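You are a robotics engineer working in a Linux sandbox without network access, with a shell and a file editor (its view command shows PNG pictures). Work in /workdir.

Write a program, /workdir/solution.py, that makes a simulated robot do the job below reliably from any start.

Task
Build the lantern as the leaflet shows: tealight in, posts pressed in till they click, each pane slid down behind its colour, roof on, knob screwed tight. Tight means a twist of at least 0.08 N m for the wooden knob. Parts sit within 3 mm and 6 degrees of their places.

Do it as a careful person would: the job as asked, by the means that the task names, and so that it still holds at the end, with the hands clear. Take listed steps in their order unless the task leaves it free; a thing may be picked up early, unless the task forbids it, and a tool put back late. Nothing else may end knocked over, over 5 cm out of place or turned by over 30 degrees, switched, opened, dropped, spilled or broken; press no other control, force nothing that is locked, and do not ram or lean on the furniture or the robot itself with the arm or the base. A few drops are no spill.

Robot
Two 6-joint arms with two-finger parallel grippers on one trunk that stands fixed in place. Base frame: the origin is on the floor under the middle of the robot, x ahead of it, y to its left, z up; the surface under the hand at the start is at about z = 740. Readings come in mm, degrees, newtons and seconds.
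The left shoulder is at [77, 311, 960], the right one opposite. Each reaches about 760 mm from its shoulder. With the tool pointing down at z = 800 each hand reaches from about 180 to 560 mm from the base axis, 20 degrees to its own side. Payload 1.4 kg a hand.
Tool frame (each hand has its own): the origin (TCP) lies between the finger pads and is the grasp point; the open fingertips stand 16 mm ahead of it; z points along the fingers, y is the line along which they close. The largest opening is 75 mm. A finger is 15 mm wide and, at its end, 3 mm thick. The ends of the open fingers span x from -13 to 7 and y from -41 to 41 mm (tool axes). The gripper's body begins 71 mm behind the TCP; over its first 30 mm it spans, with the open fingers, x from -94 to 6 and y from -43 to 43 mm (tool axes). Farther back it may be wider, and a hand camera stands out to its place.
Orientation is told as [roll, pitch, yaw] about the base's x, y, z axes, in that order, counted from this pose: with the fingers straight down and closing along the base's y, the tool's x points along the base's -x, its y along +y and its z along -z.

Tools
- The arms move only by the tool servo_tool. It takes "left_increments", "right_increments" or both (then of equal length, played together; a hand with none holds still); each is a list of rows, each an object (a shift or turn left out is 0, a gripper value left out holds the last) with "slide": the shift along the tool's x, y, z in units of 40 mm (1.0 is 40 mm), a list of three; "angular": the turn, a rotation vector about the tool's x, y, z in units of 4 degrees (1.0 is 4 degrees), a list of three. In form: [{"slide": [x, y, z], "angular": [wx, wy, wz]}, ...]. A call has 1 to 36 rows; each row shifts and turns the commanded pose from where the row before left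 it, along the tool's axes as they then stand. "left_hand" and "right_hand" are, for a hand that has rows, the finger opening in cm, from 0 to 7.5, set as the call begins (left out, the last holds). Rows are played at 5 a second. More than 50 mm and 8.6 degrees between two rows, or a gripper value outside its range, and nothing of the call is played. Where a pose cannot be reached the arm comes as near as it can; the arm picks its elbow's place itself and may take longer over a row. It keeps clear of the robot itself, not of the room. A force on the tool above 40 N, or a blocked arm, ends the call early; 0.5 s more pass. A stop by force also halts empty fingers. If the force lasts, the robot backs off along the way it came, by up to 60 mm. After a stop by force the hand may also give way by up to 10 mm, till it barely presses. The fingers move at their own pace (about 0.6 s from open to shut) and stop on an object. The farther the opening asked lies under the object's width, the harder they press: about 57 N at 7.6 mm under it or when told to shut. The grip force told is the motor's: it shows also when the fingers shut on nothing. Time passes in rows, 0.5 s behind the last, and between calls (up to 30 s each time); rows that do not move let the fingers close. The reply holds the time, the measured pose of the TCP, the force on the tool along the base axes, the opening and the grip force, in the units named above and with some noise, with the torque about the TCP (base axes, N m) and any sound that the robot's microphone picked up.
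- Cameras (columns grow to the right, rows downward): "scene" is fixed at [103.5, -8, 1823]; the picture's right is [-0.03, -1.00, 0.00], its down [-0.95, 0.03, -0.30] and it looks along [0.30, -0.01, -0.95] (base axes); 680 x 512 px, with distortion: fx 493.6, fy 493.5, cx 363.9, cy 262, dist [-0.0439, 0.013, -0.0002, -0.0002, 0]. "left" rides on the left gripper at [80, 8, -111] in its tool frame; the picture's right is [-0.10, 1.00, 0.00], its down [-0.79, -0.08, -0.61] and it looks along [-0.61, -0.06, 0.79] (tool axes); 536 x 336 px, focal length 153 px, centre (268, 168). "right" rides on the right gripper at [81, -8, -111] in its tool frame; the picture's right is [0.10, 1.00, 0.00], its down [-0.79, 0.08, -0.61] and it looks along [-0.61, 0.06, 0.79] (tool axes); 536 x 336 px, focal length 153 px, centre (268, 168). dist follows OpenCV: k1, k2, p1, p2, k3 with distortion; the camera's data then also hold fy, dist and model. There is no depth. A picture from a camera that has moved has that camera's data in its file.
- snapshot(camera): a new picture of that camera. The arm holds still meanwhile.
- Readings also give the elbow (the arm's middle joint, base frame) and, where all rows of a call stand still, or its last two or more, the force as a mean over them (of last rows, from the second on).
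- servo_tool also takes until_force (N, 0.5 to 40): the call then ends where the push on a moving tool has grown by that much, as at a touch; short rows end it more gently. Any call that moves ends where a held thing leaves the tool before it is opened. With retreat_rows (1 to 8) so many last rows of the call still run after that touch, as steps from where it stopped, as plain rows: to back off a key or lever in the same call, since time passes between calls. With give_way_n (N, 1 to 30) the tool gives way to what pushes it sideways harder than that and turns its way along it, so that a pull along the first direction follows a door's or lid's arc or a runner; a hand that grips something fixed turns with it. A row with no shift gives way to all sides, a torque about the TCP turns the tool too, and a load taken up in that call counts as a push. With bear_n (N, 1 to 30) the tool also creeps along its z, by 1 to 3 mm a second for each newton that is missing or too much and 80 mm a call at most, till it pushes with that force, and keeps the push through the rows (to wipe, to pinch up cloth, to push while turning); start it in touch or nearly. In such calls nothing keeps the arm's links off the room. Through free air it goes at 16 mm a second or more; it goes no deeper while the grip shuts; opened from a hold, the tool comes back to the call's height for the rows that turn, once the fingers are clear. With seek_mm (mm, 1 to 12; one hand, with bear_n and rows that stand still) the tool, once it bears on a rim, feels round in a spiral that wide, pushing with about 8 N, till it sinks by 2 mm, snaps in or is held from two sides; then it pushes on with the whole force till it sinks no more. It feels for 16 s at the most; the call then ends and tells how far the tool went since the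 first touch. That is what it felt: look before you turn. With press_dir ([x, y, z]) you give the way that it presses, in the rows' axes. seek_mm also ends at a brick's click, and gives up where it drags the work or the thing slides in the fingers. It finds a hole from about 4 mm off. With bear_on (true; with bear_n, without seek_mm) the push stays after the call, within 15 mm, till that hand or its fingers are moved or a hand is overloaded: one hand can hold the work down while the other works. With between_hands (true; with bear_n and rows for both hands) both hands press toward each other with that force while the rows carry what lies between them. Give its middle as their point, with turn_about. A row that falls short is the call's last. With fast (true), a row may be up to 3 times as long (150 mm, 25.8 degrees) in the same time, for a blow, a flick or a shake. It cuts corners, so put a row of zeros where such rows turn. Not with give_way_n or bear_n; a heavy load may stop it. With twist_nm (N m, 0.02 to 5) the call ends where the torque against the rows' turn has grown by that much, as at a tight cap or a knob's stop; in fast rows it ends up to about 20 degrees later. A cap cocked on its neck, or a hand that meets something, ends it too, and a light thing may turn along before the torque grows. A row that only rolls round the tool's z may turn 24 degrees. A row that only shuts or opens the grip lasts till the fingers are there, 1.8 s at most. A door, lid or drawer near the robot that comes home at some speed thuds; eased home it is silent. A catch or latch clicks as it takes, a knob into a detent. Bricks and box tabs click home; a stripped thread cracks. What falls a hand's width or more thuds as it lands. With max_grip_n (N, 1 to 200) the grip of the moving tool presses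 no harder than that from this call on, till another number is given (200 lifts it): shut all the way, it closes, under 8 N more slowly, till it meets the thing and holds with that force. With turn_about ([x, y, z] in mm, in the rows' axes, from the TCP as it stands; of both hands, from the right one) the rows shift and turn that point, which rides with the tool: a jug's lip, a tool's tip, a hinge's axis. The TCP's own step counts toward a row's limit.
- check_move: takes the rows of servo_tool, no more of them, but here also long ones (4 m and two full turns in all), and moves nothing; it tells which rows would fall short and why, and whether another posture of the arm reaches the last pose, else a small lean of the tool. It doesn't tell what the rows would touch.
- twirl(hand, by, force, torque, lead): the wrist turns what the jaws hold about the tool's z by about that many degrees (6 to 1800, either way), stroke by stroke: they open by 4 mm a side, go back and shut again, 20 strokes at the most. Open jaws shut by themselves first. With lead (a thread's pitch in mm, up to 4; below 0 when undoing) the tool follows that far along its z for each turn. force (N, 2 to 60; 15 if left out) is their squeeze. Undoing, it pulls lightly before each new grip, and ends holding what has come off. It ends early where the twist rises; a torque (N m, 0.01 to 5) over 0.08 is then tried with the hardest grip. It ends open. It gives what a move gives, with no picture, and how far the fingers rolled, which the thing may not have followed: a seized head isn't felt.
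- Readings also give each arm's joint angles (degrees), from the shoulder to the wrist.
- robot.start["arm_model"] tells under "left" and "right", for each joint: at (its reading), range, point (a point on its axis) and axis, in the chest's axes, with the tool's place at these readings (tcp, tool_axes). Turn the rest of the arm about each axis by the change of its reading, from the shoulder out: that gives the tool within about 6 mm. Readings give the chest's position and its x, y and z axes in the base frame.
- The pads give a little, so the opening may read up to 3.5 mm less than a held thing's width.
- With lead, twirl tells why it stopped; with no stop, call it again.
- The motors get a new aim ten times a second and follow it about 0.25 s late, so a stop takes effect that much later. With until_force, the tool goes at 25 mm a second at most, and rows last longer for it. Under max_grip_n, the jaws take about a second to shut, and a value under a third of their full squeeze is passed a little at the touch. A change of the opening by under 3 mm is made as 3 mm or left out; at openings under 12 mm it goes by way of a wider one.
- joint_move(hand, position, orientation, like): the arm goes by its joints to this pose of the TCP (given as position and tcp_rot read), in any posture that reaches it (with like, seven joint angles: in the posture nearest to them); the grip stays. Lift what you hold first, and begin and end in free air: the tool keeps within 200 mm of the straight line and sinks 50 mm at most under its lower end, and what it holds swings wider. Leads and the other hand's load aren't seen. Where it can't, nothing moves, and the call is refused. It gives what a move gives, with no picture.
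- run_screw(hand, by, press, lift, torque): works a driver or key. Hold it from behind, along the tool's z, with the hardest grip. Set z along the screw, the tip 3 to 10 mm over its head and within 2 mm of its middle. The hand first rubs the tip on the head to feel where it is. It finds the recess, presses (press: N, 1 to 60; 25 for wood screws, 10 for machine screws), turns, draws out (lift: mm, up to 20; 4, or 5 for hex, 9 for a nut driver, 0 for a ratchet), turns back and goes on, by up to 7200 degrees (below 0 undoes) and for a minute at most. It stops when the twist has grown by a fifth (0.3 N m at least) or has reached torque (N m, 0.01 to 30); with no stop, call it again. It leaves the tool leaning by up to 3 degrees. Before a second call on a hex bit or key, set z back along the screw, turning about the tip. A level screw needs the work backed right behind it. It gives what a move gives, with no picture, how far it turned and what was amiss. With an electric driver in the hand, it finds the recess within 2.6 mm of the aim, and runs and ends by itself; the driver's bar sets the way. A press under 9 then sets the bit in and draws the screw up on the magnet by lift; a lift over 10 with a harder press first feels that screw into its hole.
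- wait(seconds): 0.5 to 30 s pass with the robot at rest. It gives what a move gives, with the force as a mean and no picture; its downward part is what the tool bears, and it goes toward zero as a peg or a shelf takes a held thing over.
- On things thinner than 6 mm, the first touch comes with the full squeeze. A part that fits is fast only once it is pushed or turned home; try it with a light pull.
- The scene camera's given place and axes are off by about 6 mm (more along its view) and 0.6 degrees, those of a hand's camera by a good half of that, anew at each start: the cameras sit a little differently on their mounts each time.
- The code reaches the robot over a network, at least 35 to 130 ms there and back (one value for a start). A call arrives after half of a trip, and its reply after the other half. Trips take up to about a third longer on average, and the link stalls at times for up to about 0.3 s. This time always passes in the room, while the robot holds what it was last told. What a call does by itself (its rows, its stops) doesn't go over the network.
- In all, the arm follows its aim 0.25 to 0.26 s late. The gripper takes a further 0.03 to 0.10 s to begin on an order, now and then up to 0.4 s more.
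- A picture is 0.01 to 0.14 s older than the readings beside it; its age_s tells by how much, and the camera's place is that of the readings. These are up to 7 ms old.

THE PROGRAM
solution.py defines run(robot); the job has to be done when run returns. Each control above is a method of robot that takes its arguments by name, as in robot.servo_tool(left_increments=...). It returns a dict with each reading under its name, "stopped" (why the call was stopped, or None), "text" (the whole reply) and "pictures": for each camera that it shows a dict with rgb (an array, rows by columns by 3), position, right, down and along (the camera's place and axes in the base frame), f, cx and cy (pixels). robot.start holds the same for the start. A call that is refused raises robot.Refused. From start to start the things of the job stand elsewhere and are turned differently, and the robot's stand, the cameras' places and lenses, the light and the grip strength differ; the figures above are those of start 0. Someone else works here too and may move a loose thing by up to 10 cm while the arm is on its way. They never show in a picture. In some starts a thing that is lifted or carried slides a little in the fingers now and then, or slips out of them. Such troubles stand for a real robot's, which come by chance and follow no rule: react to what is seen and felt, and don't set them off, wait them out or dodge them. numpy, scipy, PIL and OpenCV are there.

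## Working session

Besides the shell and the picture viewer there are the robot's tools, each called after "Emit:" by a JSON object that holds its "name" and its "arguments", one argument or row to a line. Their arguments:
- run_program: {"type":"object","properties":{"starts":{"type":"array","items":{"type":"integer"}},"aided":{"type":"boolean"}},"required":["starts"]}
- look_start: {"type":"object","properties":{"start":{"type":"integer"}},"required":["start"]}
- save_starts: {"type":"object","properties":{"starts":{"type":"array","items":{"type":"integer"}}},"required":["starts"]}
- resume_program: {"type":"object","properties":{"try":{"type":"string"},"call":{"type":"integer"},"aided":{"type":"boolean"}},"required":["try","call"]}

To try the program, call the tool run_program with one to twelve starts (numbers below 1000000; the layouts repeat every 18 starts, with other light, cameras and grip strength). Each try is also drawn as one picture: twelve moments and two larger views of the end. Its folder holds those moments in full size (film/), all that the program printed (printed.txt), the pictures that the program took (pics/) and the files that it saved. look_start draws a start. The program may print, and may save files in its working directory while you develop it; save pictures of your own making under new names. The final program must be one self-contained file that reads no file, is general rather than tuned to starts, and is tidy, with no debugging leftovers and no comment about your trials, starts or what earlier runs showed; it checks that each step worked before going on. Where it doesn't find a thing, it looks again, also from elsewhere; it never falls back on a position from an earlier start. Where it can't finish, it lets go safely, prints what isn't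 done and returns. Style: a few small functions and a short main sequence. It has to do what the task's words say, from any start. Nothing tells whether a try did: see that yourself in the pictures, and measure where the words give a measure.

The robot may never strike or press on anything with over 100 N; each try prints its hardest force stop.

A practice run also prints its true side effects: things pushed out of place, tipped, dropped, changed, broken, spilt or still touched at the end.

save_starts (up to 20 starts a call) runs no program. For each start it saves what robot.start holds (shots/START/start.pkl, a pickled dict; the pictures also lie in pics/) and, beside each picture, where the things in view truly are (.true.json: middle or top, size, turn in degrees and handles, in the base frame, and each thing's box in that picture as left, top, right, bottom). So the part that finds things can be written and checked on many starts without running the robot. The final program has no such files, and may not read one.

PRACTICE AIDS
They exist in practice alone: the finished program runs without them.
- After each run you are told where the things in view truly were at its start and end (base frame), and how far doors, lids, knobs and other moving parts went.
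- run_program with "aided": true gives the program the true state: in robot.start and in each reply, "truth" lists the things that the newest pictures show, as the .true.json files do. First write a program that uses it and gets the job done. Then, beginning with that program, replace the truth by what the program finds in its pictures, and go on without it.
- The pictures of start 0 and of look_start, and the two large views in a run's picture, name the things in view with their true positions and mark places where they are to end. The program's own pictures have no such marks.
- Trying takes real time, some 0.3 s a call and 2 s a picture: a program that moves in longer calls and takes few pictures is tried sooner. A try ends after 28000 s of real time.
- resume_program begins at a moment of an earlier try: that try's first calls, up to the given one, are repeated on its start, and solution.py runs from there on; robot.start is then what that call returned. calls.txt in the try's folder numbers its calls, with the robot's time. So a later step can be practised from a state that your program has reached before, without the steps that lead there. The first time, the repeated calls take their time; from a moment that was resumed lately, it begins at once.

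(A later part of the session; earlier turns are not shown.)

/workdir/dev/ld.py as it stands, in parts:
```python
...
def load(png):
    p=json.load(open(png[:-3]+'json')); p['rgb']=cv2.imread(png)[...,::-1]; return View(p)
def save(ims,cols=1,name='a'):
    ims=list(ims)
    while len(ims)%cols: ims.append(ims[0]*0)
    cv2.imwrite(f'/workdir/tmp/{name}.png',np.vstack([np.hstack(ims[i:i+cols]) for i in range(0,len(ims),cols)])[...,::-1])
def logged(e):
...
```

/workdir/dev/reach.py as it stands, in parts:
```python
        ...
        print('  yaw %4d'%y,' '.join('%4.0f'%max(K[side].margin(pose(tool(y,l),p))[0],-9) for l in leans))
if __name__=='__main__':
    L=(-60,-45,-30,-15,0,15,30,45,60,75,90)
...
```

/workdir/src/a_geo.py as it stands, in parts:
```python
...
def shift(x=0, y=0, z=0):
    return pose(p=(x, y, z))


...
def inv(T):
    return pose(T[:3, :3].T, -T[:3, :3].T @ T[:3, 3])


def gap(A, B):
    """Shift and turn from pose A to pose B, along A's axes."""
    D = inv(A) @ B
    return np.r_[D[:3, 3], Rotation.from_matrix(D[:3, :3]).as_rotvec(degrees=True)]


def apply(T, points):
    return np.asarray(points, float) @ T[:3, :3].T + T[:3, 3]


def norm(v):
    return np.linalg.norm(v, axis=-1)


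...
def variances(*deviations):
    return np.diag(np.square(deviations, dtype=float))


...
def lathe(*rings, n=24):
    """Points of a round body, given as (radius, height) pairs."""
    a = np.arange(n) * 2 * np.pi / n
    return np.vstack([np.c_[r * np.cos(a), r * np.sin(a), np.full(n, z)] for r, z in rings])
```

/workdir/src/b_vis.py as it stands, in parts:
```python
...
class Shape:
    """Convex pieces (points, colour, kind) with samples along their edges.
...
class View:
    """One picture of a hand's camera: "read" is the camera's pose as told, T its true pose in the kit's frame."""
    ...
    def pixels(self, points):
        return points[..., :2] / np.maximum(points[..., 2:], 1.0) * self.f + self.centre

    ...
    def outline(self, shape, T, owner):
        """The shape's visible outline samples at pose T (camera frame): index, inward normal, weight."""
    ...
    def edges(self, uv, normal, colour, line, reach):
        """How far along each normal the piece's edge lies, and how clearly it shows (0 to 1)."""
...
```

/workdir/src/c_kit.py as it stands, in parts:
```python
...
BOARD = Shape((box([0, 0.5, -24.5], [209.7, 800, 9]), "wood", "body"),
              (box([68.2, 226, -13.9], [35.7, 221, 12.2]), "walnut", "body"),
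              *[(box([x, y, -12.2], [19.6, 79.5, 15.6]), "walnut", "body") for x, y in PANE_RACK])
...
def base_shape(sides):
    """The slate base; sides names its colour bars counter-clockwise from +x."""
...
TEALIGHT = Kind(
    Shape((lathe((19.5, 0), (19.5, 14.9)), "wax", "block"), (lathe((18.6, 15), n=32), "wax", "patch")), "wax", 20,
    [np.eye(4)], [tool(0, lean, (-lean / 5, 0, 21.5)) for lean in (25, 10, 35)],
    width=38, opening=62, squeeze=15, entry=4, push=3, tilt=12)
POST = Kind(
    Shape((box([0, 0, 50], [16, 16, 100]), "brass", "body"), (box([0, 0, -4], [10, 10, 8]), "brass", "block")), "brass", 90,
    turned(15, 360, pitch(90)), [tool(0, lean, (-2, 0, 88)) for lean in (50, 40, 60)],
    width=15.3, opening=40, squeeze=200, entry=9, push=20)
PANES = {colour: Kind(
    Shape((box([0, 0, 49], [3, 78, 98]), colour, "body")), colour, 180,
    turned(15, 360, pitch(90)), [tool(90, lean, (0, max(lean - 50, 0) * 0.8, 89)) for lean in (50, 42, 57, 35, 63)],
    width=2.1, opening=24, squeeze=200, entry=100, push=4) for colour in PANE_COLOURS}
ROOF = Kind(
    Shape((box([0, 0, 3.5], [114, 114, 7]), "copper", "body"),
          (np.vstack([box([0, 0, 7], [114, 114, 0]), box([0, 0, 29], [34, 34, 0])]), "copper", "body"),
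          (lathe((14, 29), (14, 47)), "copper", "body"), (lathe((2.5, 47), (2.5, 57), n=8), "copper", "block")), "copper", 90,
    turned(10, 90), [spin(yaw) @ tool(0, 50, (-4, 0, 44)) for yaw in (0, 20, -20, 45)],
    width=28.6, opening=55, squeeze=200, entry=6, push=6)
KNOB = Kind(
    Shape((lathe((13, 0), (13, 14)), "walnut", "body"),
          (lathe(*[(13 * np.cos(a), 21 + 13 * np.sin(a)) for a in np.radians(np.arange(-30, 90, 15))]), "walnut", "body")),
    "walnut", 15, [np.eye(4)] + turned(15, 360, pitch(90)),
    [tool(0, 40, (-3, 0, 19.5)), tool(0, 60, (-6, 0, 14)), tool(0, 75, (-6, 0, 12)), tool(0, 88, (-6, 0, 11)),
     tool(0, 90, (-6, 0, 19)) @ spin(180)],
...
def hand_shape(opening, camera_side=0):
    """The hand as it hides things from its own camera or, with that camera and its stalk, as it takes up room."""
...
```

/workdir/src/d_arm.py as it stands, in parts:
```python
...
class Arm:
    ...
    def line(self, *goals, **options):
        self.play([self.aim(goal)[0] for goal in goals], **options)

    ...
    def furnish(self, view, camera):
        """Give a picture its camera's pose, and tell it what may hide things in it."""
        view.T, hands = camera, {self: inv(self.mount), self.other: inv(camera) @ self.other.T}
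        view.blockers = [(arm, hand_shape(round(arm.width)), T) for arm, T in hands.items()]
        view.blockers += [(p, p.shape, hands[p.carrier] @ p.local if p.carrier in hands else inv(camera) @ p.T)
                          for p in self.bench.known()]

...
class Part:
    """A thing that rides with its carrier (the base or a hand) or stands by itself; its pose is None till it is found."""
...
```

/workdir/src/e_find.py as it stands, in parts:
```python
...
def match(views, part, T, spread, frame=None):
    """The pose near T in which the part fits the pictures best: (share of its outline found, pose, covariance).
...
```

Emit:
{"name": "run_program", "arguments": {
  "starts": [2]
}}

```text
start 2: the program ran to its end; ended at 138 s after 129 calls; force stops 0; side effects: none; picture: runs/017_start2/film.png
truly, at the start (base frame, mm): beeswax tealight middle [510.0, -380.0, 756.0], turned -113.0 degrees; red glass pane middle [442.0, -265.0, 798.0], turned -90.0 degrees; blue glass pane middle [542.0, -150.0, 798.0], turned -90.0 degrees; yellow glass pane middle [442.0, -155.0, 798.0], turned -90.0 degrees; green glass pane middle [542.0, -260.0, 798.0], turned -90.0 degrees; lantern roof middle [434.0, 234.0, 777.0], turned -61.0 degrees; grooved lantern post middle [553.0, 325.0, 807.0], turned -90.0 degrees; grooved lantern post middle [553.0, 265.0, 807.0], turned -90.0 degrees; grooved lantern post middle [553.0, 205.0, 807.0], turned -90.0 degrees; grooved lantern post middle [553.0, 145.0, 807.0], turned -90.0 degrees; wooden knob middle [505.0, 380.0, 766.0], turned -90.0 degrees; purple moon cloth middle [418.0, 605.0, 763.0], its own corners [[350.0, 643.0, 740.0], [337.0, 532.0, 741.0], [557.0, 514.0, 740.0], [476.0, 714.0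, 740.0]], 38% lying open; slate lantern base middle [485.0, 10.0, 759.0], turned -90.0 degrees; lantern board middle [485.0, 10.0, 752.0], turned -90.0 degrees
truly, at the end (base frame, mm): red glass pane middle [442.0, -265.0, 798.0], turned -90.0 degrees; blue glass pane middle [542.0, -150.0, 798.0], turned -90.0 degrees; yellow glass pane middle [442.0, -155.0, 798.0], turned -90.0 degrees; green glass pane middle [542.0, -260.0, 798.0], turned -90.0 degrees; lantern roof middle [434.0, 234.0, 777.0], turned -61.0 degrees; grooved lantern post middle [553.0, 325.0, 807.0], turned -90.0 degrees; grooved lantern post middle [553.0, 265.0, 807.0], turned -90.0 degrees; grooved lantern post middle [553.0, 205.0, 807.0], turned -90.0 degrees; grooved lantern post middle [553.0, 145.0, 807.0], turned -90.0 degrees; wooden knob middle [505.0, 380.0, 766.0], turned -90.0 degrees; purple moon cloth middle [418.0, 605.0, 763.0], its own corners [[350.0, 643.0, 740.0], [337.0, 532.0, 741.0], [557.0, 514.0, 740.0], [476.0, 714.0, 740.0]], 38% lying open; slate lantern base middle [485.0, 10.0, 759.0], turned -90.0 degrees; lantern board middle [485.0, 10.0, 752.0], turned -90.0 degrees
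 26.2 28.7  5.7]
[122 131s]     swing r [  -7.  -379.8  117.3] yaw 60 lean 10 lag [ 3.8 -1.   1. ]
[123 131s]     look r 36 0.76 jump [ 0.6 -1.   0.1  0.1  0.1  0. ] base [-0.1  0.5  0. ]
[123 131s]    spot tealight 36 False None [11.8  7.9  7.3  3.1  0. ]
[124 134s]     swing r [ -38.7 -462.1  114.4] yaw 31 lean 10 lag [-1.3  1.1 -1.9]
[125 134s]     look r 37 0.71 jump [-1.7  2.2  0.4 -0.2 -0.2 -0. ] base [-0.1  0.6  0.1]
[125 134s]    spot tealight 37 False None [24.1 36.6 33.3 36.4 13.5]
[126 136s]     swing r [ -39.1 -257.8  117. ] yaw 60 lean 10 lag [1.7 1.  0.6]
[127 136s]     look r 38 0.72 jump [-1.2  0.3  0.8  0.  -0.2 -0.1] base [-0.2  0.6  0.1]
[127 136s]    spot tealight 38 False None [2.9 6.8 5.5 0.  6.5]
[128 138s]     swing r [-137.7 -353.9  115.7] yaw 30 lean 10 lag [-0.3 -0.8 -0.7]
[129 138s]     look r 39 0.65 jump [ 2.5  1.3 -0.1 -0.2  0.1 -0.2] base [-0.6  0.5  0.1]
[129 138s]    spot tealight 39 True [-30.2 334.2 -20.4   3.2  -2.4  -0. ] [44.3  3.6  5.2  0.  21.8]
Traceback (most recent call last):
  File "solution.py", line 1015, in insist
    return install(arm, part, helper)
  File "solution.py", line 1004, in install
    lower(arm, part, lambda: base.T @ home @ shift(z=7 * (part.kind is KNOB)), helper)
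    ~~~~~^^^^^^^^^^^^^^^^^^^^^^^^^^^^^^^^^^^^^^^^^^^^^^^^^^^^^^^^^^^^^^^^^^^^^^^^^^^^^
  File "solution.py", line 932, in lower
    raise Trouble(f"the {part.name} does not go into its place")
<run_path>.Trouble: the tealight does not go into its place

During handling of the above exception, another exception occurred:

Traceback (most recent call last):
  File "solution.py", line 1132, in run
    _run(robot)
    ~~~~^^^^^^^
  File "solution.py", line 1029, in run
    insist(right, tealight)
    ~~~~~~^^^^^^^^^^^^^^^^^
  File "solution.py", line 1070, in g
    r = f(*a, **k)
  File "solution.py", line 1019, in insist
    find(arm, part)
    ~~~~^^^^^^^^^^^
  File "solution.py", line 795, in find
    if spot(look_at(arm, apply(part.T, part.shape.middle), 140 + part.shape.size.max() / 2, yaw), part):
            ~~~~~~~^^^^^^^^^^^^^^^^^^^^^^^^^^^^^^^^^^^^^^^^^^^^^^^^^^^^^^^^^^^^^^^^^^^^^^^^^^^^^
  File "solution.py", line 783, in look_at
    arm.travel(min(choices, key=lambda choice: choice[0])[1])
    ~~~~~~~~~~^^^^^^^^^^^^^^^^^^^^^^^^^^^^^^^^^^^^^^^^^^^^^^^
  File "solution.py", line 580, in travel
    raise Trouble(f"the {self.side} arm finds no free way")
<run_path>.Trouble: the right arm finds no free way

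[129 138s] END cpu 15
```

```bash
cd /workdir; head -c 14000 runs/017_start2/printed.txt
cat > src/lv.py <<'E'
"""lv.py RUN scale cols idx...  : logged pictures with the fitted outlines"""
import sys, pickle, glob
exec(''.join(open(f).read() for f in sorted(glob.glob('/workdir/src/[a-g]_*.py'))))
np.set_printoptions(precision=1,suppress=True,linewidth=200)
def kind_of(name):
    return PANES[name.split()[0]] if 'pane' in name else dict(tealight=TEALIGHT,post=POST,roof=ROOF,knob=KNOB)[name]
SIDES=['yellow','green','red','blue']; BASE=base_shape(SIDES)
def shape_of(name,width=None):
    return hand_shape(round(width)) if name in('left','right') else BOARD if name=='board' else BASE if name=='base' else kind_of(name).shape
def loadlog(run): return pickle.load(open(glob.glob('/workdir/runs/%s*/log.pkl'%run)[0],'rb'))
def logged(e):
    v=View(dict(rgb=e['rgb'],f=e['f'],cx=268,cy=168,right=[1,0,0],down=[0,1,0],along=[0,0,1],position=[0,0,0])); v.T=e['T']; v.read=e['read']; v.found=e.get('found')
    v.blockers=[(sys.intern(n),shape_of(n,w),T) for n,w,T in e.get('blockers',[])]
    return v
def canvas(view, sc=3):
    return cv2.resize(view.rgb.clip(0, 255).astype(np.uint8), None, fx=sc, fy=sc, interpolation=cv2.INTER_CUBIC)
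def draw(im, view, shape, T, owner=None, col=(255, 0, 255)):
    sc = im.shape[1] / view.rgb.shape[1]
    index, normal, weight = view.outline(shape, T, owner)
    for u in view.pixels(apply(T, shape.point[index])):
        x, y = np.round((u + .5) * sc - 1).astype(int)
        im[max(y, 0):y + 2, max(x, 0):x + 2] = col
    return im
def save(ims,cols=1,name='a'):
    ims=list(ims)
    while len(ims)%cols: ims.append(ims[0]*0)
    cv2.imwrite(f'/workdir/tmp/{name}.png',np.vstack([np.hstack(ims[i:i+cols]) for i in range(0,len(ims),cols)])[...,::-1])
def render(e,i,sc,crop=None,marks=True):
    v=logged(e); im=canvas(v,sc)
    if marks:
        for n,s,T in v.blockers:
            if n in('board','base'): draw(im,v,s,T,n,(0,255,255))
    txt=''
    if e['marks']:
        m=max(e['marks'],key=lambda m:m['found']); v.blockers=[b for b in v.blockers if b[0]!=m['name'] or b[0]=='post' and norm(b[2][:3,3]-(inv(v.T)@m['T0'])[:3,3])>15]
        if marks: draw(im,v,shape_of(m['name']),inv(v.T)@m['T'],None)
        txt='%s %.2f'%(m['name'],m['found'])
    if crop:
        c=v.pixels(apply(inv(v.T)@m['T'],shape_of(m['name']).middle)) if e['marks'] else np.array([268,168])
        x,y=(np.clip(c,[crop,crop],[536-crop,336-crop])*sc).astype(int); r=int(crop*sc); im=np.ascontiguousarray(im[y-r:y+r,x-r:x+r])
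    cv2.putText(im,'%d %s %s'%(i,e['side'][0],txt),(5,20),0,.6,(255,255,0),2)
    return im
if __name__=='__main__' and sys.argv[0].endswith('lv.py'):
    import os
    log=loadlog(sys.argv[1]); crop=int(os.environ.get('CROP',0))
    save([render(log[int(i)],int(i),float(sys.argv[2]),crop,not os.environ.get('RAW')) for i in sys.argv[4:]],int(sys.argv[3]))
E
```

```text
[1 2s]     swing r [ 378.  -220.8  948.4] yaw 30 lean 25 lag [-2.  -0.8 -1.6]
[3 4s]     swing l [381.1 222.7 950.1] yaw -30 lean 25 lag [1.1 2.7 0.1]
[5 6s]     swing r [ 398.1 -130.1  952.1] yaw 10 lean 25 lag [-1.9 -0.1  2.1]
[7 8s]     swing l [400.3 130.5 951.4] yaw -10 lean 25 lag [0.3 0.5 1.4]
[8 8s] fingers right True [-0.4  3.4  3.2]
[8 8s] fingers left True [ 3.6  1.3 -5.4]
[9 11s]     swing l [-99.8 149.8 221.4] yaw -25 lean 10 lag [ 0.2 -0.2  1.4]
[10 11s]     look l 4 0.73 jump [ 4.3 -2.7 -0.8 -0.3 -0.9 -0.1] base [-1.1 -0.4 -0.4]
[11 13s]     swing l [-41.4 140.8 170.3] yaw -50 lean 34 lag [-1.4  0.8  0.3]
[12 13s]     look l 5 0.79 jump [-0.   0.9  1.4  0.4  0.1 -0.1] base [-0.4 -0.  -0.4]
[13 16s]     swing l [-68.3 198.7 189.3] yaw 9 lean 30 lag [ 1.7 -1.3 -0.6]
[14 16s]     look l 6 0.77 jump [-1.7  0.5  0.8  0.2  0.6 -0.1] base [-0.  -0.  -0.2]
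[15 17s]     swing r [-100.2 -150.2  219.9] yaw 25 lean 10 lag [-0.2 -0.2 -0.1]
[16 17s]     look r 7 0.78 jump [ 6.2 -4.5  1.3  0.4  2.6  1.1] base [-0.3  0.4 -0.1]
[17 20s]     swing r [ -40.7 -141.   169.4] yaw 50 lean 35 lag [-0.7 -1.  -0.6]
[18 20s]     look r 8 0.73 jump [-0.1 -0.9  2.  -0.3  0.3  0.2] base [0.  0.5 0. ]
[19 22s]     swing r [ -69.1 -200.7  188.7] yaw -10 lean 30 lag [ 0.9 -0.8 -1.3]
[20 22s]     look r 9 0.77 jump [ 0.2 -0.4  0.6 -0.3  0.3  0.1] base [0.1 0.8 0.1]
[21 24s]     swing l [-137.9  297.8  194. ] yaw 10 lean 25 lag [ 2.2 -2.1  4. ]
[21 24s] ===== tealight 0
[22 26s]     swing r [ -32.5 -341.6  117.8] yaw -1 lean 10 lag [ 1.4 -0.2  1.6]
[23 26s]     look r 10 0.79 jump [-1.1  1.1 -2.  -0.3 -0.3  0.5] base [0.1 0.9 0.1]
[23 26s]    spot tealight 10 True [  24.3 -390.2  -18.    -1.1   -2.5   -0.1] [88.  16.9  1.3  3.8  0. ]
[24 28s]     swing r [  35.8 -388.5  121.8] yaw -0 lean 11 lag [-0.9 -1.   1.8]
[25 29s]     swing r [  39.8 -387.3   32.8] yaw -0 lean 10 lag [3.  0.3 1.9]
[26 29s]     look r 11 0.70 jump [ 0.6 -0.8  0.9 -0.2 -0.   0. ] base [0.  0.8 0.1]
[26 29s]    spot tealight 11 True [  22.9 -390.3  -16.2   -0.8   -1.2    0.5] [92.9  0.   7.7  2.   0. ]
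[26 29s]   plan tealight 5.1 yaw -40 lean 26 -> yaw 0 lean 25 cpu 5
[27 32s]     swing r [  40.2 -387.6   90.1] yaw -0 lean 10 lag [ 1.   0.3 -5.4]
[28 34s]     swing r [   1.2 -375.6   43.3] yaw -39 lean 26 lag [-1.9 -1.4 -2.2]
[29 34s]     look r 12 0.83 jump [ 0.9  0.8  1.1  0.1  0.2 -0.2] base [0.  0.8 0.1]
[29 34s]      confirm tealight [12] 0.90 moved [-0.3  2.  -0.6  0.3 -0.1 -0.1]
[31 35s]     look r 13 0.79 jump [ 0.7  1.5 -0.8  0.  -0.  -0. ] base [0.  0.8 0.1]
[31 35s]      confirm tealight [13] 0.76 moved [-1.1  0.3 -0.1  0.2  0.7  0.1]
[33 37s]     look r 14 0.83 jump [-0.3  0.2 -0.6 -0.1  0.1  0.1] base [0.  0.8 0.1]
[33 37s]      confirm tealight [14] 0.56 moved [-1.1  0.6  0.4  0.2  0.4  0. ]
[34 38s]     settled [ 0.4 -0.3 -0.3] [-0.2 -0.2  0.3] lag [-0.5 -0.9 -0.2]
[35 41s]     fingers r 0 -> 37.0 12.3
[37 42s]     look r 15 0.80 jump [ 0.2 -0.2  0.6  0.   0.   0. ] base [0.  0.8 0.1]
[37 42s]      watch tealight [15] 0.24 moved [-0.6  0.  -0.5  0.   0.4 -0. ]
[38 45s]     swing r [ -53.4 -385.7  143.2] yaw -40 lean 25 lag [ 1.1 -1.8  0.1]
[39 48s]     swing r [-76.8  -0.2 141.8] yaw 0 lean 25 lag [-1.8 -0.9 -1.5]
[40 49s]     swing r [-4.4  0.5 42.9] yaw -0 lean 25 lag [ 0.7 -0.3 -0.3]
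[41 49s]     look r 16 0.79 jump [-0.3 -2.2  2.3  0.3  0.2 -0.2] base [ 0.3  0.2 -0. ]
[41 49s]      watch tealight [16] 0.76 moved [ 0.3  0.2 -0.3 -0.6  0.4  0.2]
[43 50s]     look r 17 0.73 jump [-0.8 -0.6  0.3  0.  -0.   0.1] base [ 0.3  0.3 -0.1]
[43 50s]      watch tealight [17] 0.70 moved [ 0.3 -0.1 -1.  -0.2 -1.   0.1]
[46 53s]     settled [-1.2 -0.4 -0.7] [ 0.2 -0.1  0.1] lag [-1.1  0.2  0.1]
[47 54s]       sink [-0.3 -0.5  8.2] [-0.1 -0.1 -0.2] lag [-1.1 -0.1  1.5] limit 4.3 F [-3.1 -1.4  1.4]
[48 55s]       sink [-0.4 -0.6  6.4] [-0.1 -0.1 -0. ] lag [-1.5 -0.5  2.2] limit 4.3 F [-0.5 -0.6  2.1]
[49 56s]       sink [-0.3  0.5  5.5] [-0.1 -0.1  0.1] lag [-1.7  0.2  3.8] limit 4.3 F [-5.7 -5.5  5.3]
[50 57s]       sink [ 1.1 -1.3  4.1] [-0.2  0.  -0.2] lag [-0.4 -1.3  4.8] limit 4.3 F [-0.9 -0.1  8.7]
[52 58s]     look r 18 0.77 jump [ 1.4  0.7  1.1 -0.   0.  -0.1] base [ 0.3  0.2 -0. ]
[52 58s]      watch tealight [18] 0.73 moved [-0.3 -0.2 -0.2 -0.5 -0.6  0.3]
[54 60s]     look r 19 0.75 jump [-0.3 -0.1 -0.9 -0.  -0.   0. ] base [0.3 0.2 0. ]
[54 60s]      watch tealight [19] 0.63 moved [ 0.2 -0.2 -0.4 -0.1 -0.5  0.1]
[55 61s]     settled [ 0.3 -0.3  0.4] [-0.  -0.4  0.2] lag [-0.3 -0.3  0.3]
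[56 62s]       sink [0.2 0.2 9. ] [ 0.  -0.2 -0.1] lag [-0.2 -0.   1.4] limit 3.2 F [-6.  -4.8 -0.4]
[57 63s]       sink [-0.8 -0.1  7.4] [-0.2 -0.1 -0.1] lag [-1.1 -0.1  2.2] limit 3.2 F [-2.3 -1.7  1.2]
[58 64s]       sink [-0.5 -0.9  5.1] [-0.2  0.1 -0.2] lag [-1.3 -0.9  2.4] limit 3.2 F [-1.3  0.2  4.2]
[59 65s]       sink [ 0.2 -0.7  4.3] [-0.2  0.1 -0.2] lag [-1.  -1.3  4.1] limit 3.2 F [0.  1.7 7. ]
[61 66s]     look r 20 0.77 jump [ 0.7  0.5  0.9  0.   0.  -0.1] base [ 0.3  0.  -0. ]
[61 66s]      watch tealight [20] 0.69 moved [-0.9  0.1 -0.4  0.3  1.1 -0.1]
[63 68s]     look r 21 0.73 jump [-1.2 -0.3 -0.3 -0.  -0.1  0.1] base [ 0.3  0.2 -0.1]
[63 68s]      watch tealight [21] 0.63 moved [ 1.1 -0.3  0.3 -0.2 -2.6  0.2]
[66 70s]     settled [-0.2 -0.8 -1.2] [ 0.2 -0.1  0. ] lag [-0.3 -0.6 -0.5]
[67 71s]       sink [-0.7  0.1  7.8] [-0.2 -0.1 -0. ] lag [-1.1 -0.1  1. ] limit 2.4 F [-4.2 -3.6  1.1]
[68 72s]       sink [-0.2 -1.   5.3] [ 0.  -0.  -0.1] lag [-1.  -1.1  1. ] limit 2.4 F [3.7 4.3 2.2]
[69 73s]       sink [-0.4 -0.6  4.9] [-0.1  0.1 -0.1] lag [-1.4 -1.4  3.1] limit 2.4 F [-8.1 -5.3  3.3]
[71 74s]     look r 22 0.78 jump [ 0.6  0.3  0.  -0.  -0.  -0.1] base [0.2 0.1 0. ]
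[71 74s]      watch tealight [22] 0.74 moved [ 0.4 -0.  -0.4 -0.3 -0.5  0.2]
[73 75s]     look r 23 0.76 jump [-0.1  0.3 -0.5 -0.  -0.  -0. ] base [0.2 0.1 0. ]
[73 75s]      watch tealight [23] 0.65 moved [-0.1 -0.1  0.1 -0.  -0.4  0.1]
[74 76s]     settled [ 0.4 -0.3  0.4] [-0.  -0.3  0.2] lag [-0.6 -0.9  0.9]
[75 77s]       sink [1.  1.  8.2] [ 0.  -0.1  0.1] lag [0.3 0.2 1.2] limit 3.9 F [-5.6 -3.5  1.5]
[76 78s]       sink [-0.3  0.4  6.1] [ 0.  -0.   0.1] lag [-0.3  0.3  1.5] limit 3.9 F [6.  5.9 1.3]
[77 80s]       sink [-0.5  0.1  4.7] [ 0.  -0.   0.2] lag [-0.8  0.4  2.6] limit 3.9 F [-0.3  1.2  4.6]
[78 80s]       sink [-0.7  0.4  4.2] [ 0.  -0.   0.2] lag [-1.4  0.8  4.6] limit 3.9 F [-5.4 -4.7  5.2]
[80 82s]     look r 24 0.80 jump [ 0.2 -0.4  0.7  0.1  0.   0. ] base [ 0.3  0.1 -0. ]
[80 82s]      watch tealight [24] 0.68 moved [-0.3  0.2 -0.8  0.   0.1 -0.1]
[82 83s]     look r 25 0.76 jump [-0.5  0.3 -0.8 -0.1 -0.  -0. ] base [ 0.4  0.  -0. ]
[82 83s]      watch tealight [25] 0.60 moved [-0.5 -0.1  0.6  0.5 -0.7 -0.2]
[85 86s]     settled [1.2 0.6 1. ] [-0.3 -0.1 -0.1] lag [ 0.6  0.3 -0.4]
[86 87s]       sink [-1.3  0.7  8.3] [0.1 0.1 0.3] lag [-1.   0.9 -0.6] limit 3.0 F [-4.3 -4.9  0.1]
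[87 88s]       sink [1.3 0.  7.4] [0.2 0.  0.1] lag [0.6 0.6 0.9] limit 3.0 F [-0.6  0.   1.6]
[88 90s]       sink [0.6 0.1 5.7] [ 0.3 -0.3 -0. ] lag [0.7 0.8 1.8] limit 3.0 F [4.  4.5 5.5]
[89 90s]       sink [-0.   0.8  5.2] [ 0.2 -0.3  0. ] lag [0.4 1.5 3.8] limit 3.0 F [-2.2 -1.3  6.6]
[91 92s]     look r 26 0.78 jump [-0.1 -1.   1.1  0.1  0.   0.1] base [ 0.3  0.2 -0. ]
[91 92s]      watch tealight [26] 0.56 moved [-0.1  0.1  0.   0.  -0.  -0. ]
[93 93s]     look r 27 0.73 jump [-0.1 -0.1  0.   0.   0.   0. ] base [ 0.3  0.3 -0. ]
[93 93s]      watch tealight [27] 0.67 moved [ 0.2  0.1  0.   0.4  0.4 -0.2]
[96 96s]     settled [1.1 0.7 0.2] [-0.1  0.   0.1] lag [-0.1 -1.1 -2.4]
[97 97s]       sink [-0.4 -1.2  6.8] [-0.1  0.1 -0.1] lag [-0.8 -2.4 -3.4] limit 0.6 F [ 7.   5.6 -0.6]
[98 98s]       sink [-0.6  0.7  6.6] [0. 0. 0.] lag [-1.3 -1.3 -1. ] limit 0.6 F [-3.7 -3.6  0.2]
[99 99s]       sink [0.7 1.1 5.8] [ 0.2 -0.2 -0. ] lag [-0.5 -0.5  0.7] limit 0.6 F [0.  0.4 1.9]
the tealight does not go into its place; trying again
[102 103s]     fingers r 62 -> 62.1 0.1
[104 105s]     swing r [-79.5  -1.5 140.9] yaw 0 lean 25 lag [-0.5 -1.1 -2.4]
[105 105s]     look r 28 0.76 jump [-0.4 -0.1 -0.  -0.  -0.1 -0. ] base [-0.   0.1  0. ]
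[105 105s]    spot tealight 28 False None [14.  14.2 38.4 27.9  1.7]
[106 108s]     swing r [ -38.6 -342.5  118.1] yaw -0 lean 10 lag [-4.6 -1.2  1.9]
[107 108s]     look r 29 0.73 jump [ 0.4  0.   0.4 -0.   0.1 -0. ] base [0.1 0.4 0. ]
[107 108s]    spot tealight 29 True [  3.  -98.  -21.9  -1.3   6.4   0. ] [48.2  5.8 19.9  4.9  1.3]
[108 112s]     swing r [  15.9 -100.7  117.2] yaw -30 lean 10 lag [-0.2  1.4 -0.4]
[109 113s]     swing r [  15.6 -100.8   30.4] yaw -30 lean 10 lag [-0.5  1.3  3.4]
[110 113s]     look r 30 0.69 jump [-0.6  0.5 -1.1 -0.2 -0.1  0.1] base [0.3 0.5 0. ]
[110 113s]    spot tealight 30 False [  3.  -98.  -21.9  -1.3   6.4   0. ] [25.  19.   5.8  0.   2.7]
[111 115s]     swing r [  14.7 -100.5  110.1] yaw -30 lean 10 lag [-1.2  0.6 -6.2]
[112 118s]     swing r [ -46.2 -443.3  114.5] yaw -0 lean 10 lag [-2.3 -2.  -1.9]
[113 118s]     look r 31 0.68 jump [ 0.7 -1.9 -0.9 -0.1  0.2 -0. ] base [ 0.1  0.5 -0. ]
[113 118s]    spot tealight 31 False None [13.4 15.3  4.6 10.   6.5]
[114 120s]     swing r [ -66.2 -223.8  114.7] yaw 0 lean 10 lag [-2.2 -2.5 -1.7]
[115 120s]     look r 32 0.73 jump [ 0.6  0.2 -0.2 -0.1  0.  -0.1] base [-0.1  0.6  0. ]
[115 120s]    spot tealight 32 False None [24.4 11.6  2.3  5.3 12.8]
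[116 122s]     swing r [-145.6 -331.7  114.8] yaw -0 lean 10 lag [-1.6 -0.3 -1.5]
[117 122s]     look r 33 0.68 jump [-0.7 -0.4 -0.1 -0.2 -0.   0.1] base [0.  0.6 0.1]
[117 122s]    spot tealight 33 False None [20.6  7.5 13.4 13.6 12.8]
[118 126s]     swing r [-43.1 -41.8 116.6] yaw 0 lean 10 lag [ 0.9 -0.5  0.3]
[119 126s]     look r 34 0.81 jump [ 0.1  0.5 -0.8 -0.  -0.1 -0. ] base [-0.   0.4  0.1]
[119 126s]    spot tealight 34 False None [33.3  7.8 30.6 36.1 30.6]
[120 128s]     swing r [-67.5 -39.6 141.1] yaw 30 lean 25 lag [ 0.4 -0.5 -2.2]
[121 128s]     look r 35 0.78 jump [ 0.6 -2.   0.   0.3  0.2  0.2] base [-0.1  0.5  0. ]
[121 128s]    spot tealight 35 False None [36.8 21.2 26.2 28.7  5.7]
[122 131s]     swing r [  -7.  -379.8  117.3] yaw 60 lean 10 lag [ 3.8 -1.   1. ]
[123 131s]     look r 36 0.76 jump [ 0.6 -1.   0.1  0.1  0.1  0. ] base [-0.1  0.5  0. ]
[123 131s]    spot tealight 36 False None [11.8  7.9  7.3  3.1  0. ]
[124 134s]     swing r [ -38.7 -462.1  114.4] yaw 31 lean 10 lag [-1.3  1.1 -1.9]
[125 134s]     look r 37 0.71 jump [-1.7  2.2  0.4 -0.2 -0.2 -0. ] base [-0.1  0.6  0.1]
[125 134s]    spot tealight 37 False None [24.1 36.6 33.3 36.4 13.5]
[126 136s]     swing r [ -39.1 -257.8  117. ] yaw 60 lean 10 lag [1.7 1.  0.6]
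[127 136s]     look r 38 0.72 jump [-1.2  0.3  0.8  0.  -0.2 -0.1] base [-0.2  0.6  0.1]
[127 136s]    spot tealight 38 False None [2.9 6.8 5.5 0.  6.5]
[128 138s]     swing r [-137.7 -353.9  115.7] yaw 30 lean 10 lag [-0.3 -0.8 -0.7]
[129 138s]     look r 39 0.65 jump [ 2.5  1.3 -0.1 -0.2  0.1 -0.2] base [-0.6  0.5  0.1]
[129 138s]    spot tealight 39 True [-30.2 334.2 -20.4   3.2  -2.4  -0. ] [44.3  3.6  5.2  0.  21.8]
Traceback (most recent call last):
  File "solution.py", line 1015, in insist
    return install(arm, part, helper)
  File "solution.py", line 1004, in install
    lower(arm, part, lambda: base.T @ home @ shift(z=7 * (part.kind is KNOB)), helper)
    ~~~~~^^^^^^^^^^^^^^^^^^^^^^^^^^^^^^^^^^^^^^^^^^^^^^^^^^^^^^^^^^^^^^^^^^^^^^^^^^^^^
  File "solution.py", line 932, in lower
    raise Trouble(f"the {part.name} does not go into its place")
<run_path>.Trouble: the tealight does not go into its place

During handling of the above exception, another exception occurred:

Traceback (most recent call last):
  File "solution.py", line 1132, in run
    _run(robot)
    ~~~~^^^^^^^
  File "solution.py", line 1029, in run
    insist(right, tealight)
    ~~~~~~^^^^^^^^^^^^^^^^^
  File "solution.py", line 1070, in g
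    r = f(*a, **k)
  File "solution.py", line 1019, in insist
    find(arm, part)
    ~~~~^^^^^^^^^^^
  File "solution.py", line 795, in find
    if spot(look_at(arm, apply(part.T, part.shape.middle), 140 + part.shape.size.max() / 2, yaw), part):
            ~~~~~~~^^^^^^^^^^^^^^^^^^^^^^^^^^^^^^^^^^^^^^^^^^^^^^^^^^^^^^^^^^^^^^^^^^^^^^^^^^^^^
  File "solution.py", line 783, in look_at
    arm.travel(min(choices, key=lambda choice: choice[0])[1])
    ~~~~~~~~~~^^^^^^^^^^^^^^^^^^^^^^^^^^^^^^^^^^^^^^^^^^^^^^^
  File "solution.py", line 580, in travel
    raise Trouble(f"the {self.side} arm finds no free way")
<run_path>.Trouble: the right arm finds no free way

[129 138s] END cpu 15
```

```bash
cd /workdir; CROP=45 python src/lv.py 017 4 4 11 12 14 15 16 17 28 34 && cp tmp/a.png tmp/b.png && RAW=1 CROP=45 python src/lv.py 017 4 4 11 12 14 15 16 17 28 34 && python -c "
import cv2,numpy as np
cv2.imwrite('/workdir/tmp/a.png',np.vstack([cv2.imread('/workdir/tmp/a.png'),cv2.imread('/workdir/tmp/b.png')]))"; echo ok
```

```text
ok
```

View /workdir/tmp/a.png

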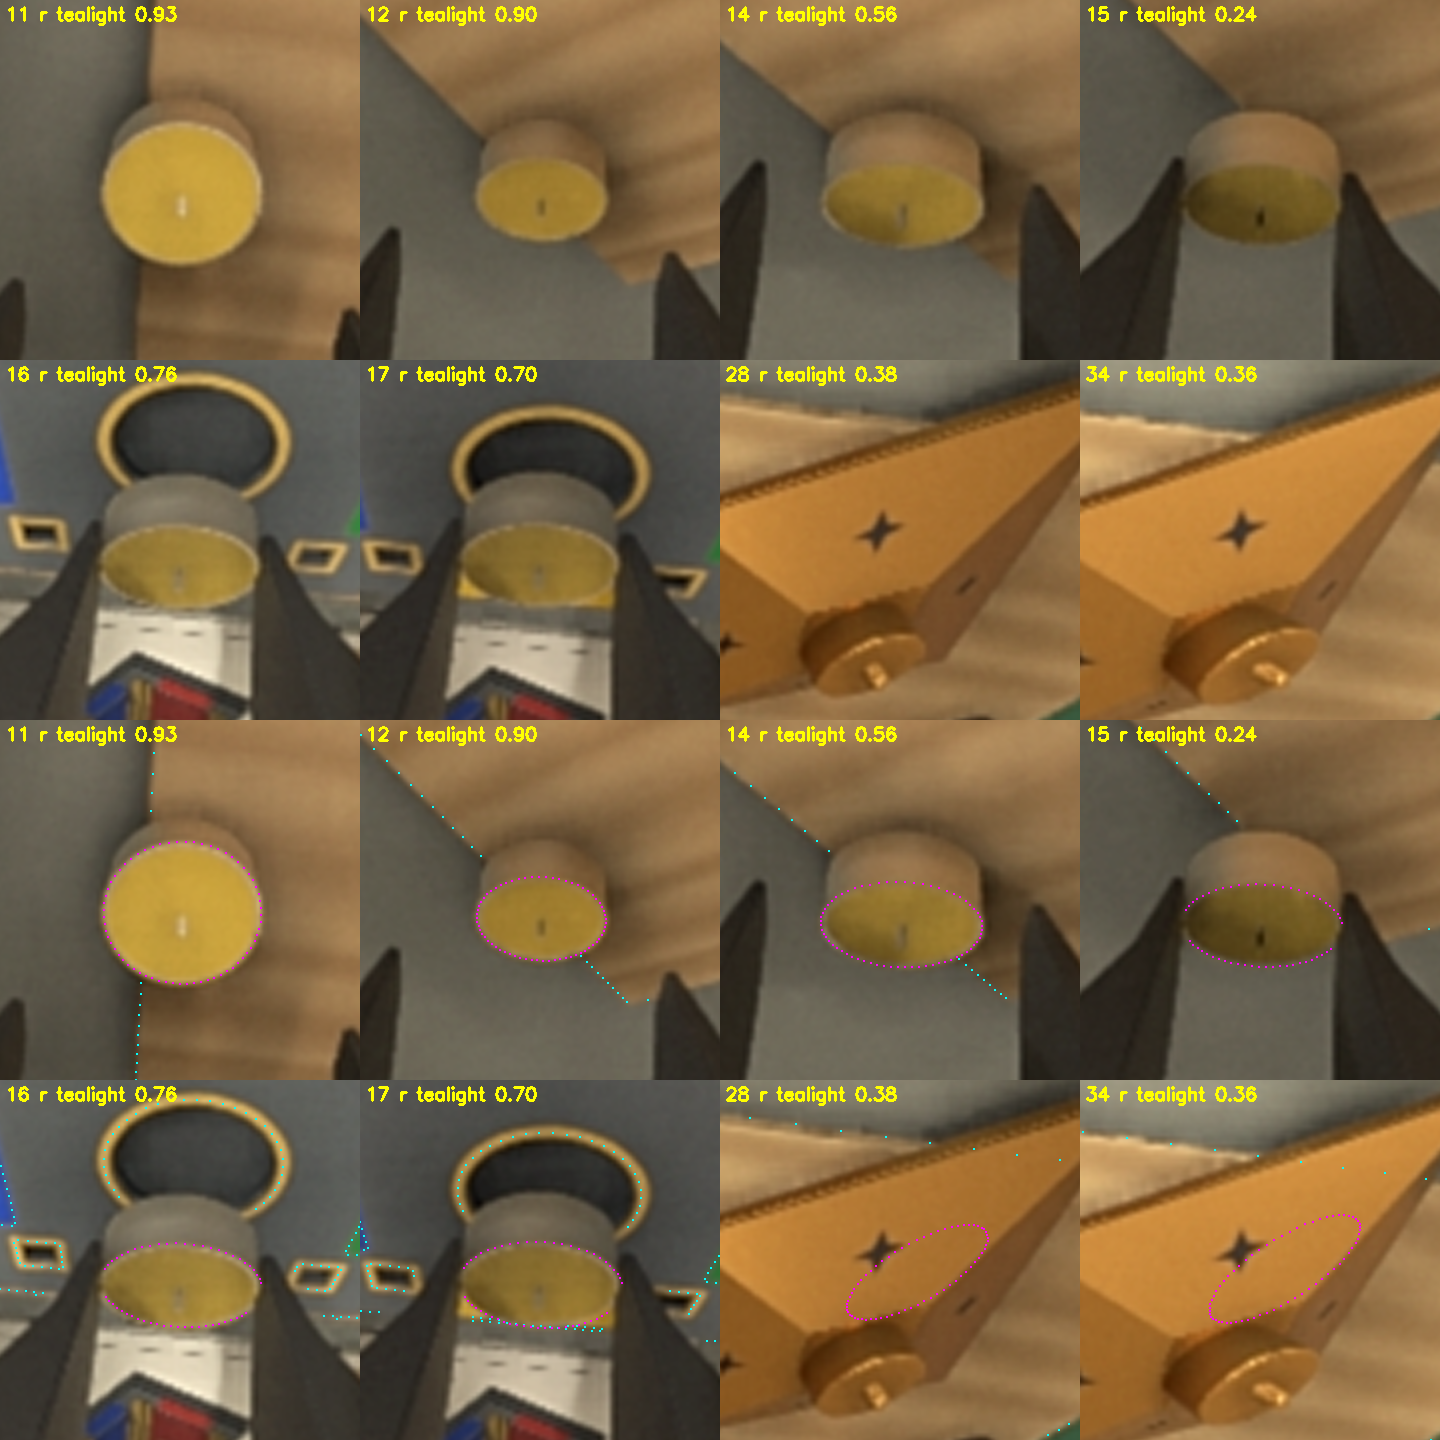

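```bash
cd /workdir; RAW=1 python src/lv.py 017 1.5 2 28 34 35 29 && echo ok
```

```text
ok
```

View /workdir/tmp/a.png

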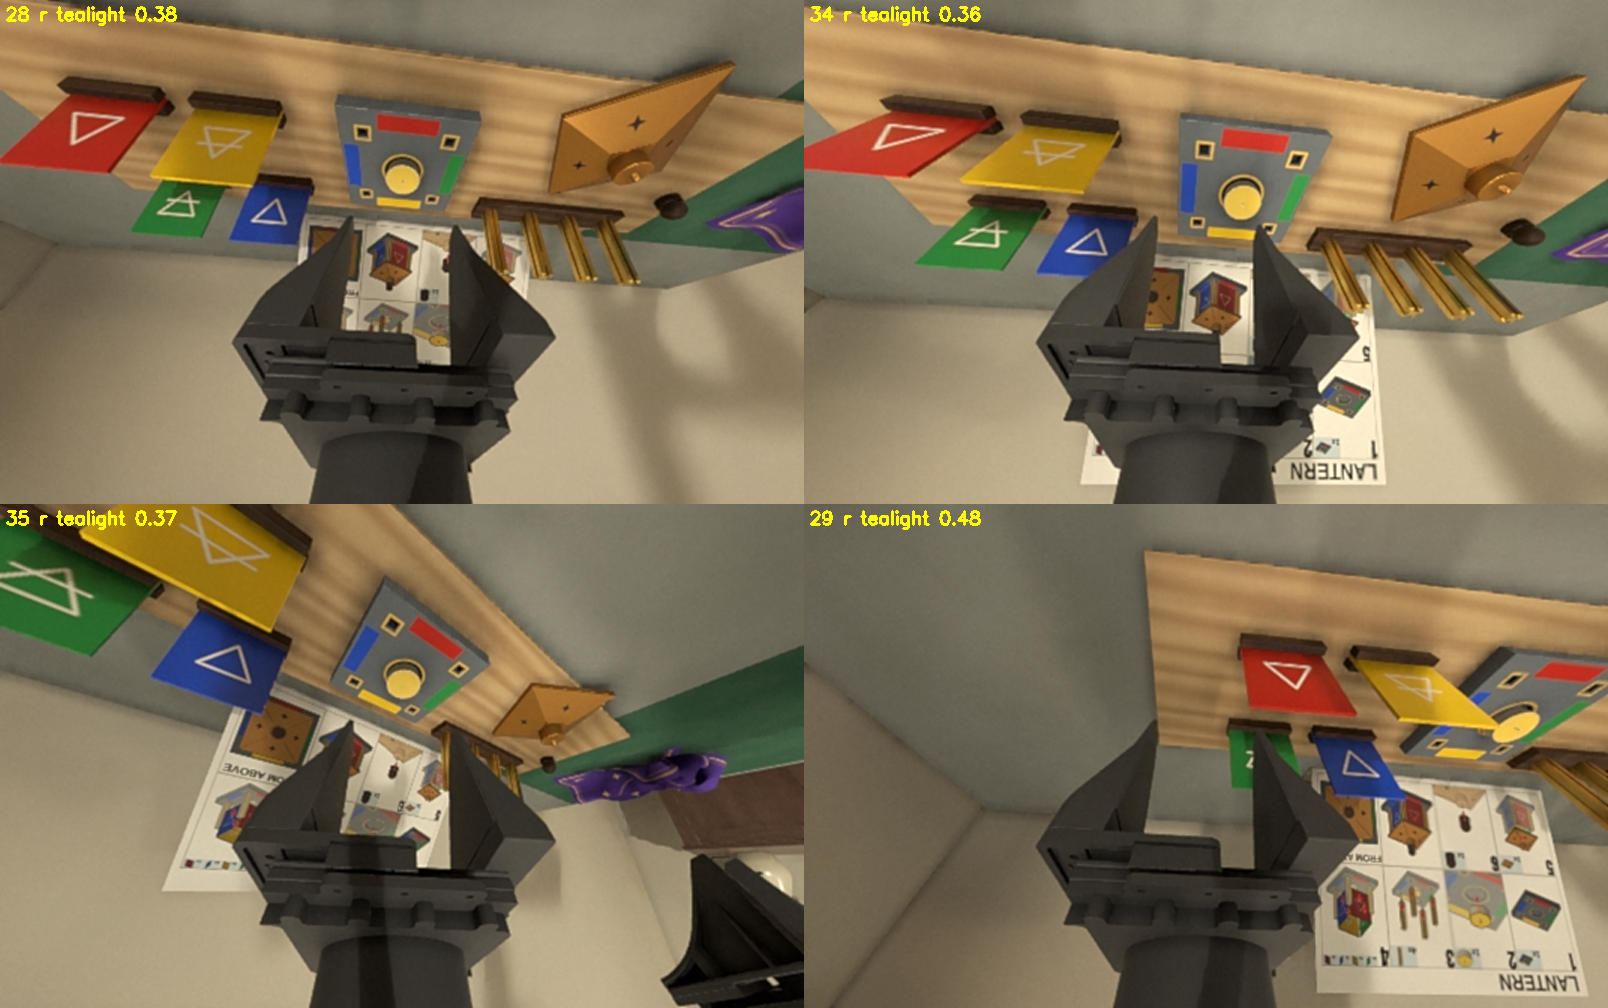

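```bash
cd /workdir; cat > tmp/t1.py <<'E'
exec(open('/workdir/src/lv.py').read())
log=loadlog('017')
for r in (18.6,19.3,19.6):
    S=Shape((lathe((19.5, 0), (19.5, 14.9)), "wax", "block"), (lathe((r, 15), n=32), "wax", "patch"))
    p=Part('tealight',S)
    for idx,T in (([10],shift(25,-390,-20)),([11],shift(25,-390,-20)),([12],shift(25,-390,-20)),([10,11,12],shift(25,-390,-20)),([28],shift(0,0,-2)),([34],shift(0,0,-2)),([35],shift(0,0,-2)),([28,34,35,29],shift(0,0,-2))):
        vs=[logged(log[i]) for i in idx]
        for v in vs: v.blockers=[b for b in v.blockers if b[0]!='tealight']
        f,P,_=match(vs,p,T,variances(4,4,4,2,2,1)); print(r,idx,'%.2f'%f,gap(np.eye(4),P))
e=log[28]; v=logged(e)
for m in e['marks']: print(m['found'],gap(np.eye(4),m['T0']),gap(np.eye(4),m['T']))
m=max(e['marks'],key=lambda m:m['found']); P=inv(v.T)@m['T']; S=TEALIGHT.shape
i,n,w=v.outline(S,P,None); o,c=v.edges(v.pixels(apply(P,S.point[i])),n,S.colour[i],S.line[i],1.5); print(len(i),w.sum(),o,c)
E
python tmp/t1.py
```

```text
18.6 [10] 0.88 [  22.7 -389.7  -16.3   -0.4   -1.1   -0. ]
18.6 [11] 0.93 [  22.5 -390.3  -15.8   -0.5   -0.6    0. ]
18.6 [12] 0.90 [  22.2 -387.9  -16.4   -0.3   -0.9    0. ]
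18.6 [10, 11, 12] 0.94 [  24.7 -390.   -18.6   -0.3   -2.7    0. ]
18.6 [28] 0.54 [-2.5  0.3 -0.7 -0.  -1.4 -0. ]
18.6 [34] 0.72 [-3.2 -0.8  4.6  1.  -3.1  0. ]
18.6 [35] 0.54 [-2.7 -0.6  0.9  1.3 -1.9 -0. ]
18.6 [28, 34, 35, 29] 0.94 [ 3.3  1.3 -1.3  3.5 -9.9  0. ]
19.3 [10] 0.88 [  25.  -390.3  -20.    -0.2    0.3   -0. ]
19.3 [11] 0.93 [  25.2 -390.1  -20.2   -0.5   -0.3    0. ]
19.3 [12] 0.90 [  25.3 -390.1  -19.5    0.1   -0.5    0. ]
19.3 [10, 11, 12] 0.97 [  24.6 -390.   -19.4   -0.2    0.2    0. ]
19.3 [28] 0.73 [-2.1  0.6  1.3  0.6 -3.2  0. ]
19.3 [34] 0.81 [-0.8  0.   1.4  0.7 -2.9  0. ]
19.3 [35] 0.78 [-1.4 -0.4  1.4  1.4 -3.  -0. ]
19.3 [28, 34, 35, 29] 0.96 [ 3.2  1.4 -1.7  2.3 -8.6  0. ]
19.6 [10] 0.88 [  26.2 -390.6  -21.8   -0.     0.8    0. ]
19.6 [11] 0.93 [  26.2 -390.   -22.    -0.5   -0.1    0. ]
19.6 [12] 0.90 [  26.6 -390.9  -20.8    0.3   -0.3    0. ]
19.6 [10, 11, 12] 0.96 [  24.6 -390.   -19.7    0.1    1.4    0. ]
19.6 [28] 0.76 [-1.1  0.7  0.4  0.7 -3.1 -0. ]
19.6 [34] 0.85 [ 0.3  0.4 -0.   0.6 -2.7 -0. ]
19.6 [35] 0.86 [-0.6  0.   0.8  1.2 -3.1 -0. ]
19.6 [28, 34, 35, 29] 0.95 [ 3.   1.3 -1.7  1.8 -7.5  0. ]
0.14010520705604224 [  68.2 -318.5  -20.     0.     0.     0. ] [  69.3 -316.7  -20.7    1.2    0.1   -0.1]
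0.1415027430451262 [  53.5 -214.   -20.     0.     0.     0. ] [  52.  -212.8  -21.2    3.     3.8    0. ]
0.38353216688906056 [-75.5 233.8 -20.    0.    0.    0. ] [-74.8 231.8 -20.5  -5.    0.1   0. ]
0.27853235256631376 [-80.  182.8 -20.    0.    0.    0. ] [-80.7 187.1 -17.8   8.2  -1.    0.4]
0.016638206273547198 [  15.5 -287.8  -20.     0.     0.     0. ] [  15.2 -287.9  -19.9    1.3   -0.4    0. ]
64 30.068975094791575 [-1.1  1.1  0.5 -1.8 -1.8 -1.5 -0.1  0.   1.   1.1 -0.2  0.   0.2 -0.3 -1.4 -0.2  0.5 -1.7  1.5  1.1  1.7 -1.8 -0.8  0.  -1.   0.1  0.6 -0.1 -0.8  1.1  1.  -0.3  0.5  1.1  1.2  0.9 -1.6  0.4  0.2
 -0.  -1.8  0.9  0.5  0.3 -0.7 -0.3 -1.1 -1.2  0.5 -0.2  0.3  0.2 -0.3 -0.3 -0.3  0.4 -0.2  0.  -0.5 -0.9  0.1  0.   0.3  0.5] [0.  0.  0.  0.  0.  0.3 0.  0.  0.  0.  0.  0.  1.  1.  0.  0.  0.  0.  0.  0.  0.  0.  0.5 0.7 0.  0.  0.  0.  0.  0.  0.8 0.  0.  0.  0.  0.  0.  0.  0.4 0.8 0.  0.  0.7 0.6 0.6 0.7 0.4 0.5 0.8
 0.7 0.7 0.7 0.7 0.7 0.9 0.8 0.6 0.7 0.6 0.6 0.7 0.7 0.5 0.6]
```

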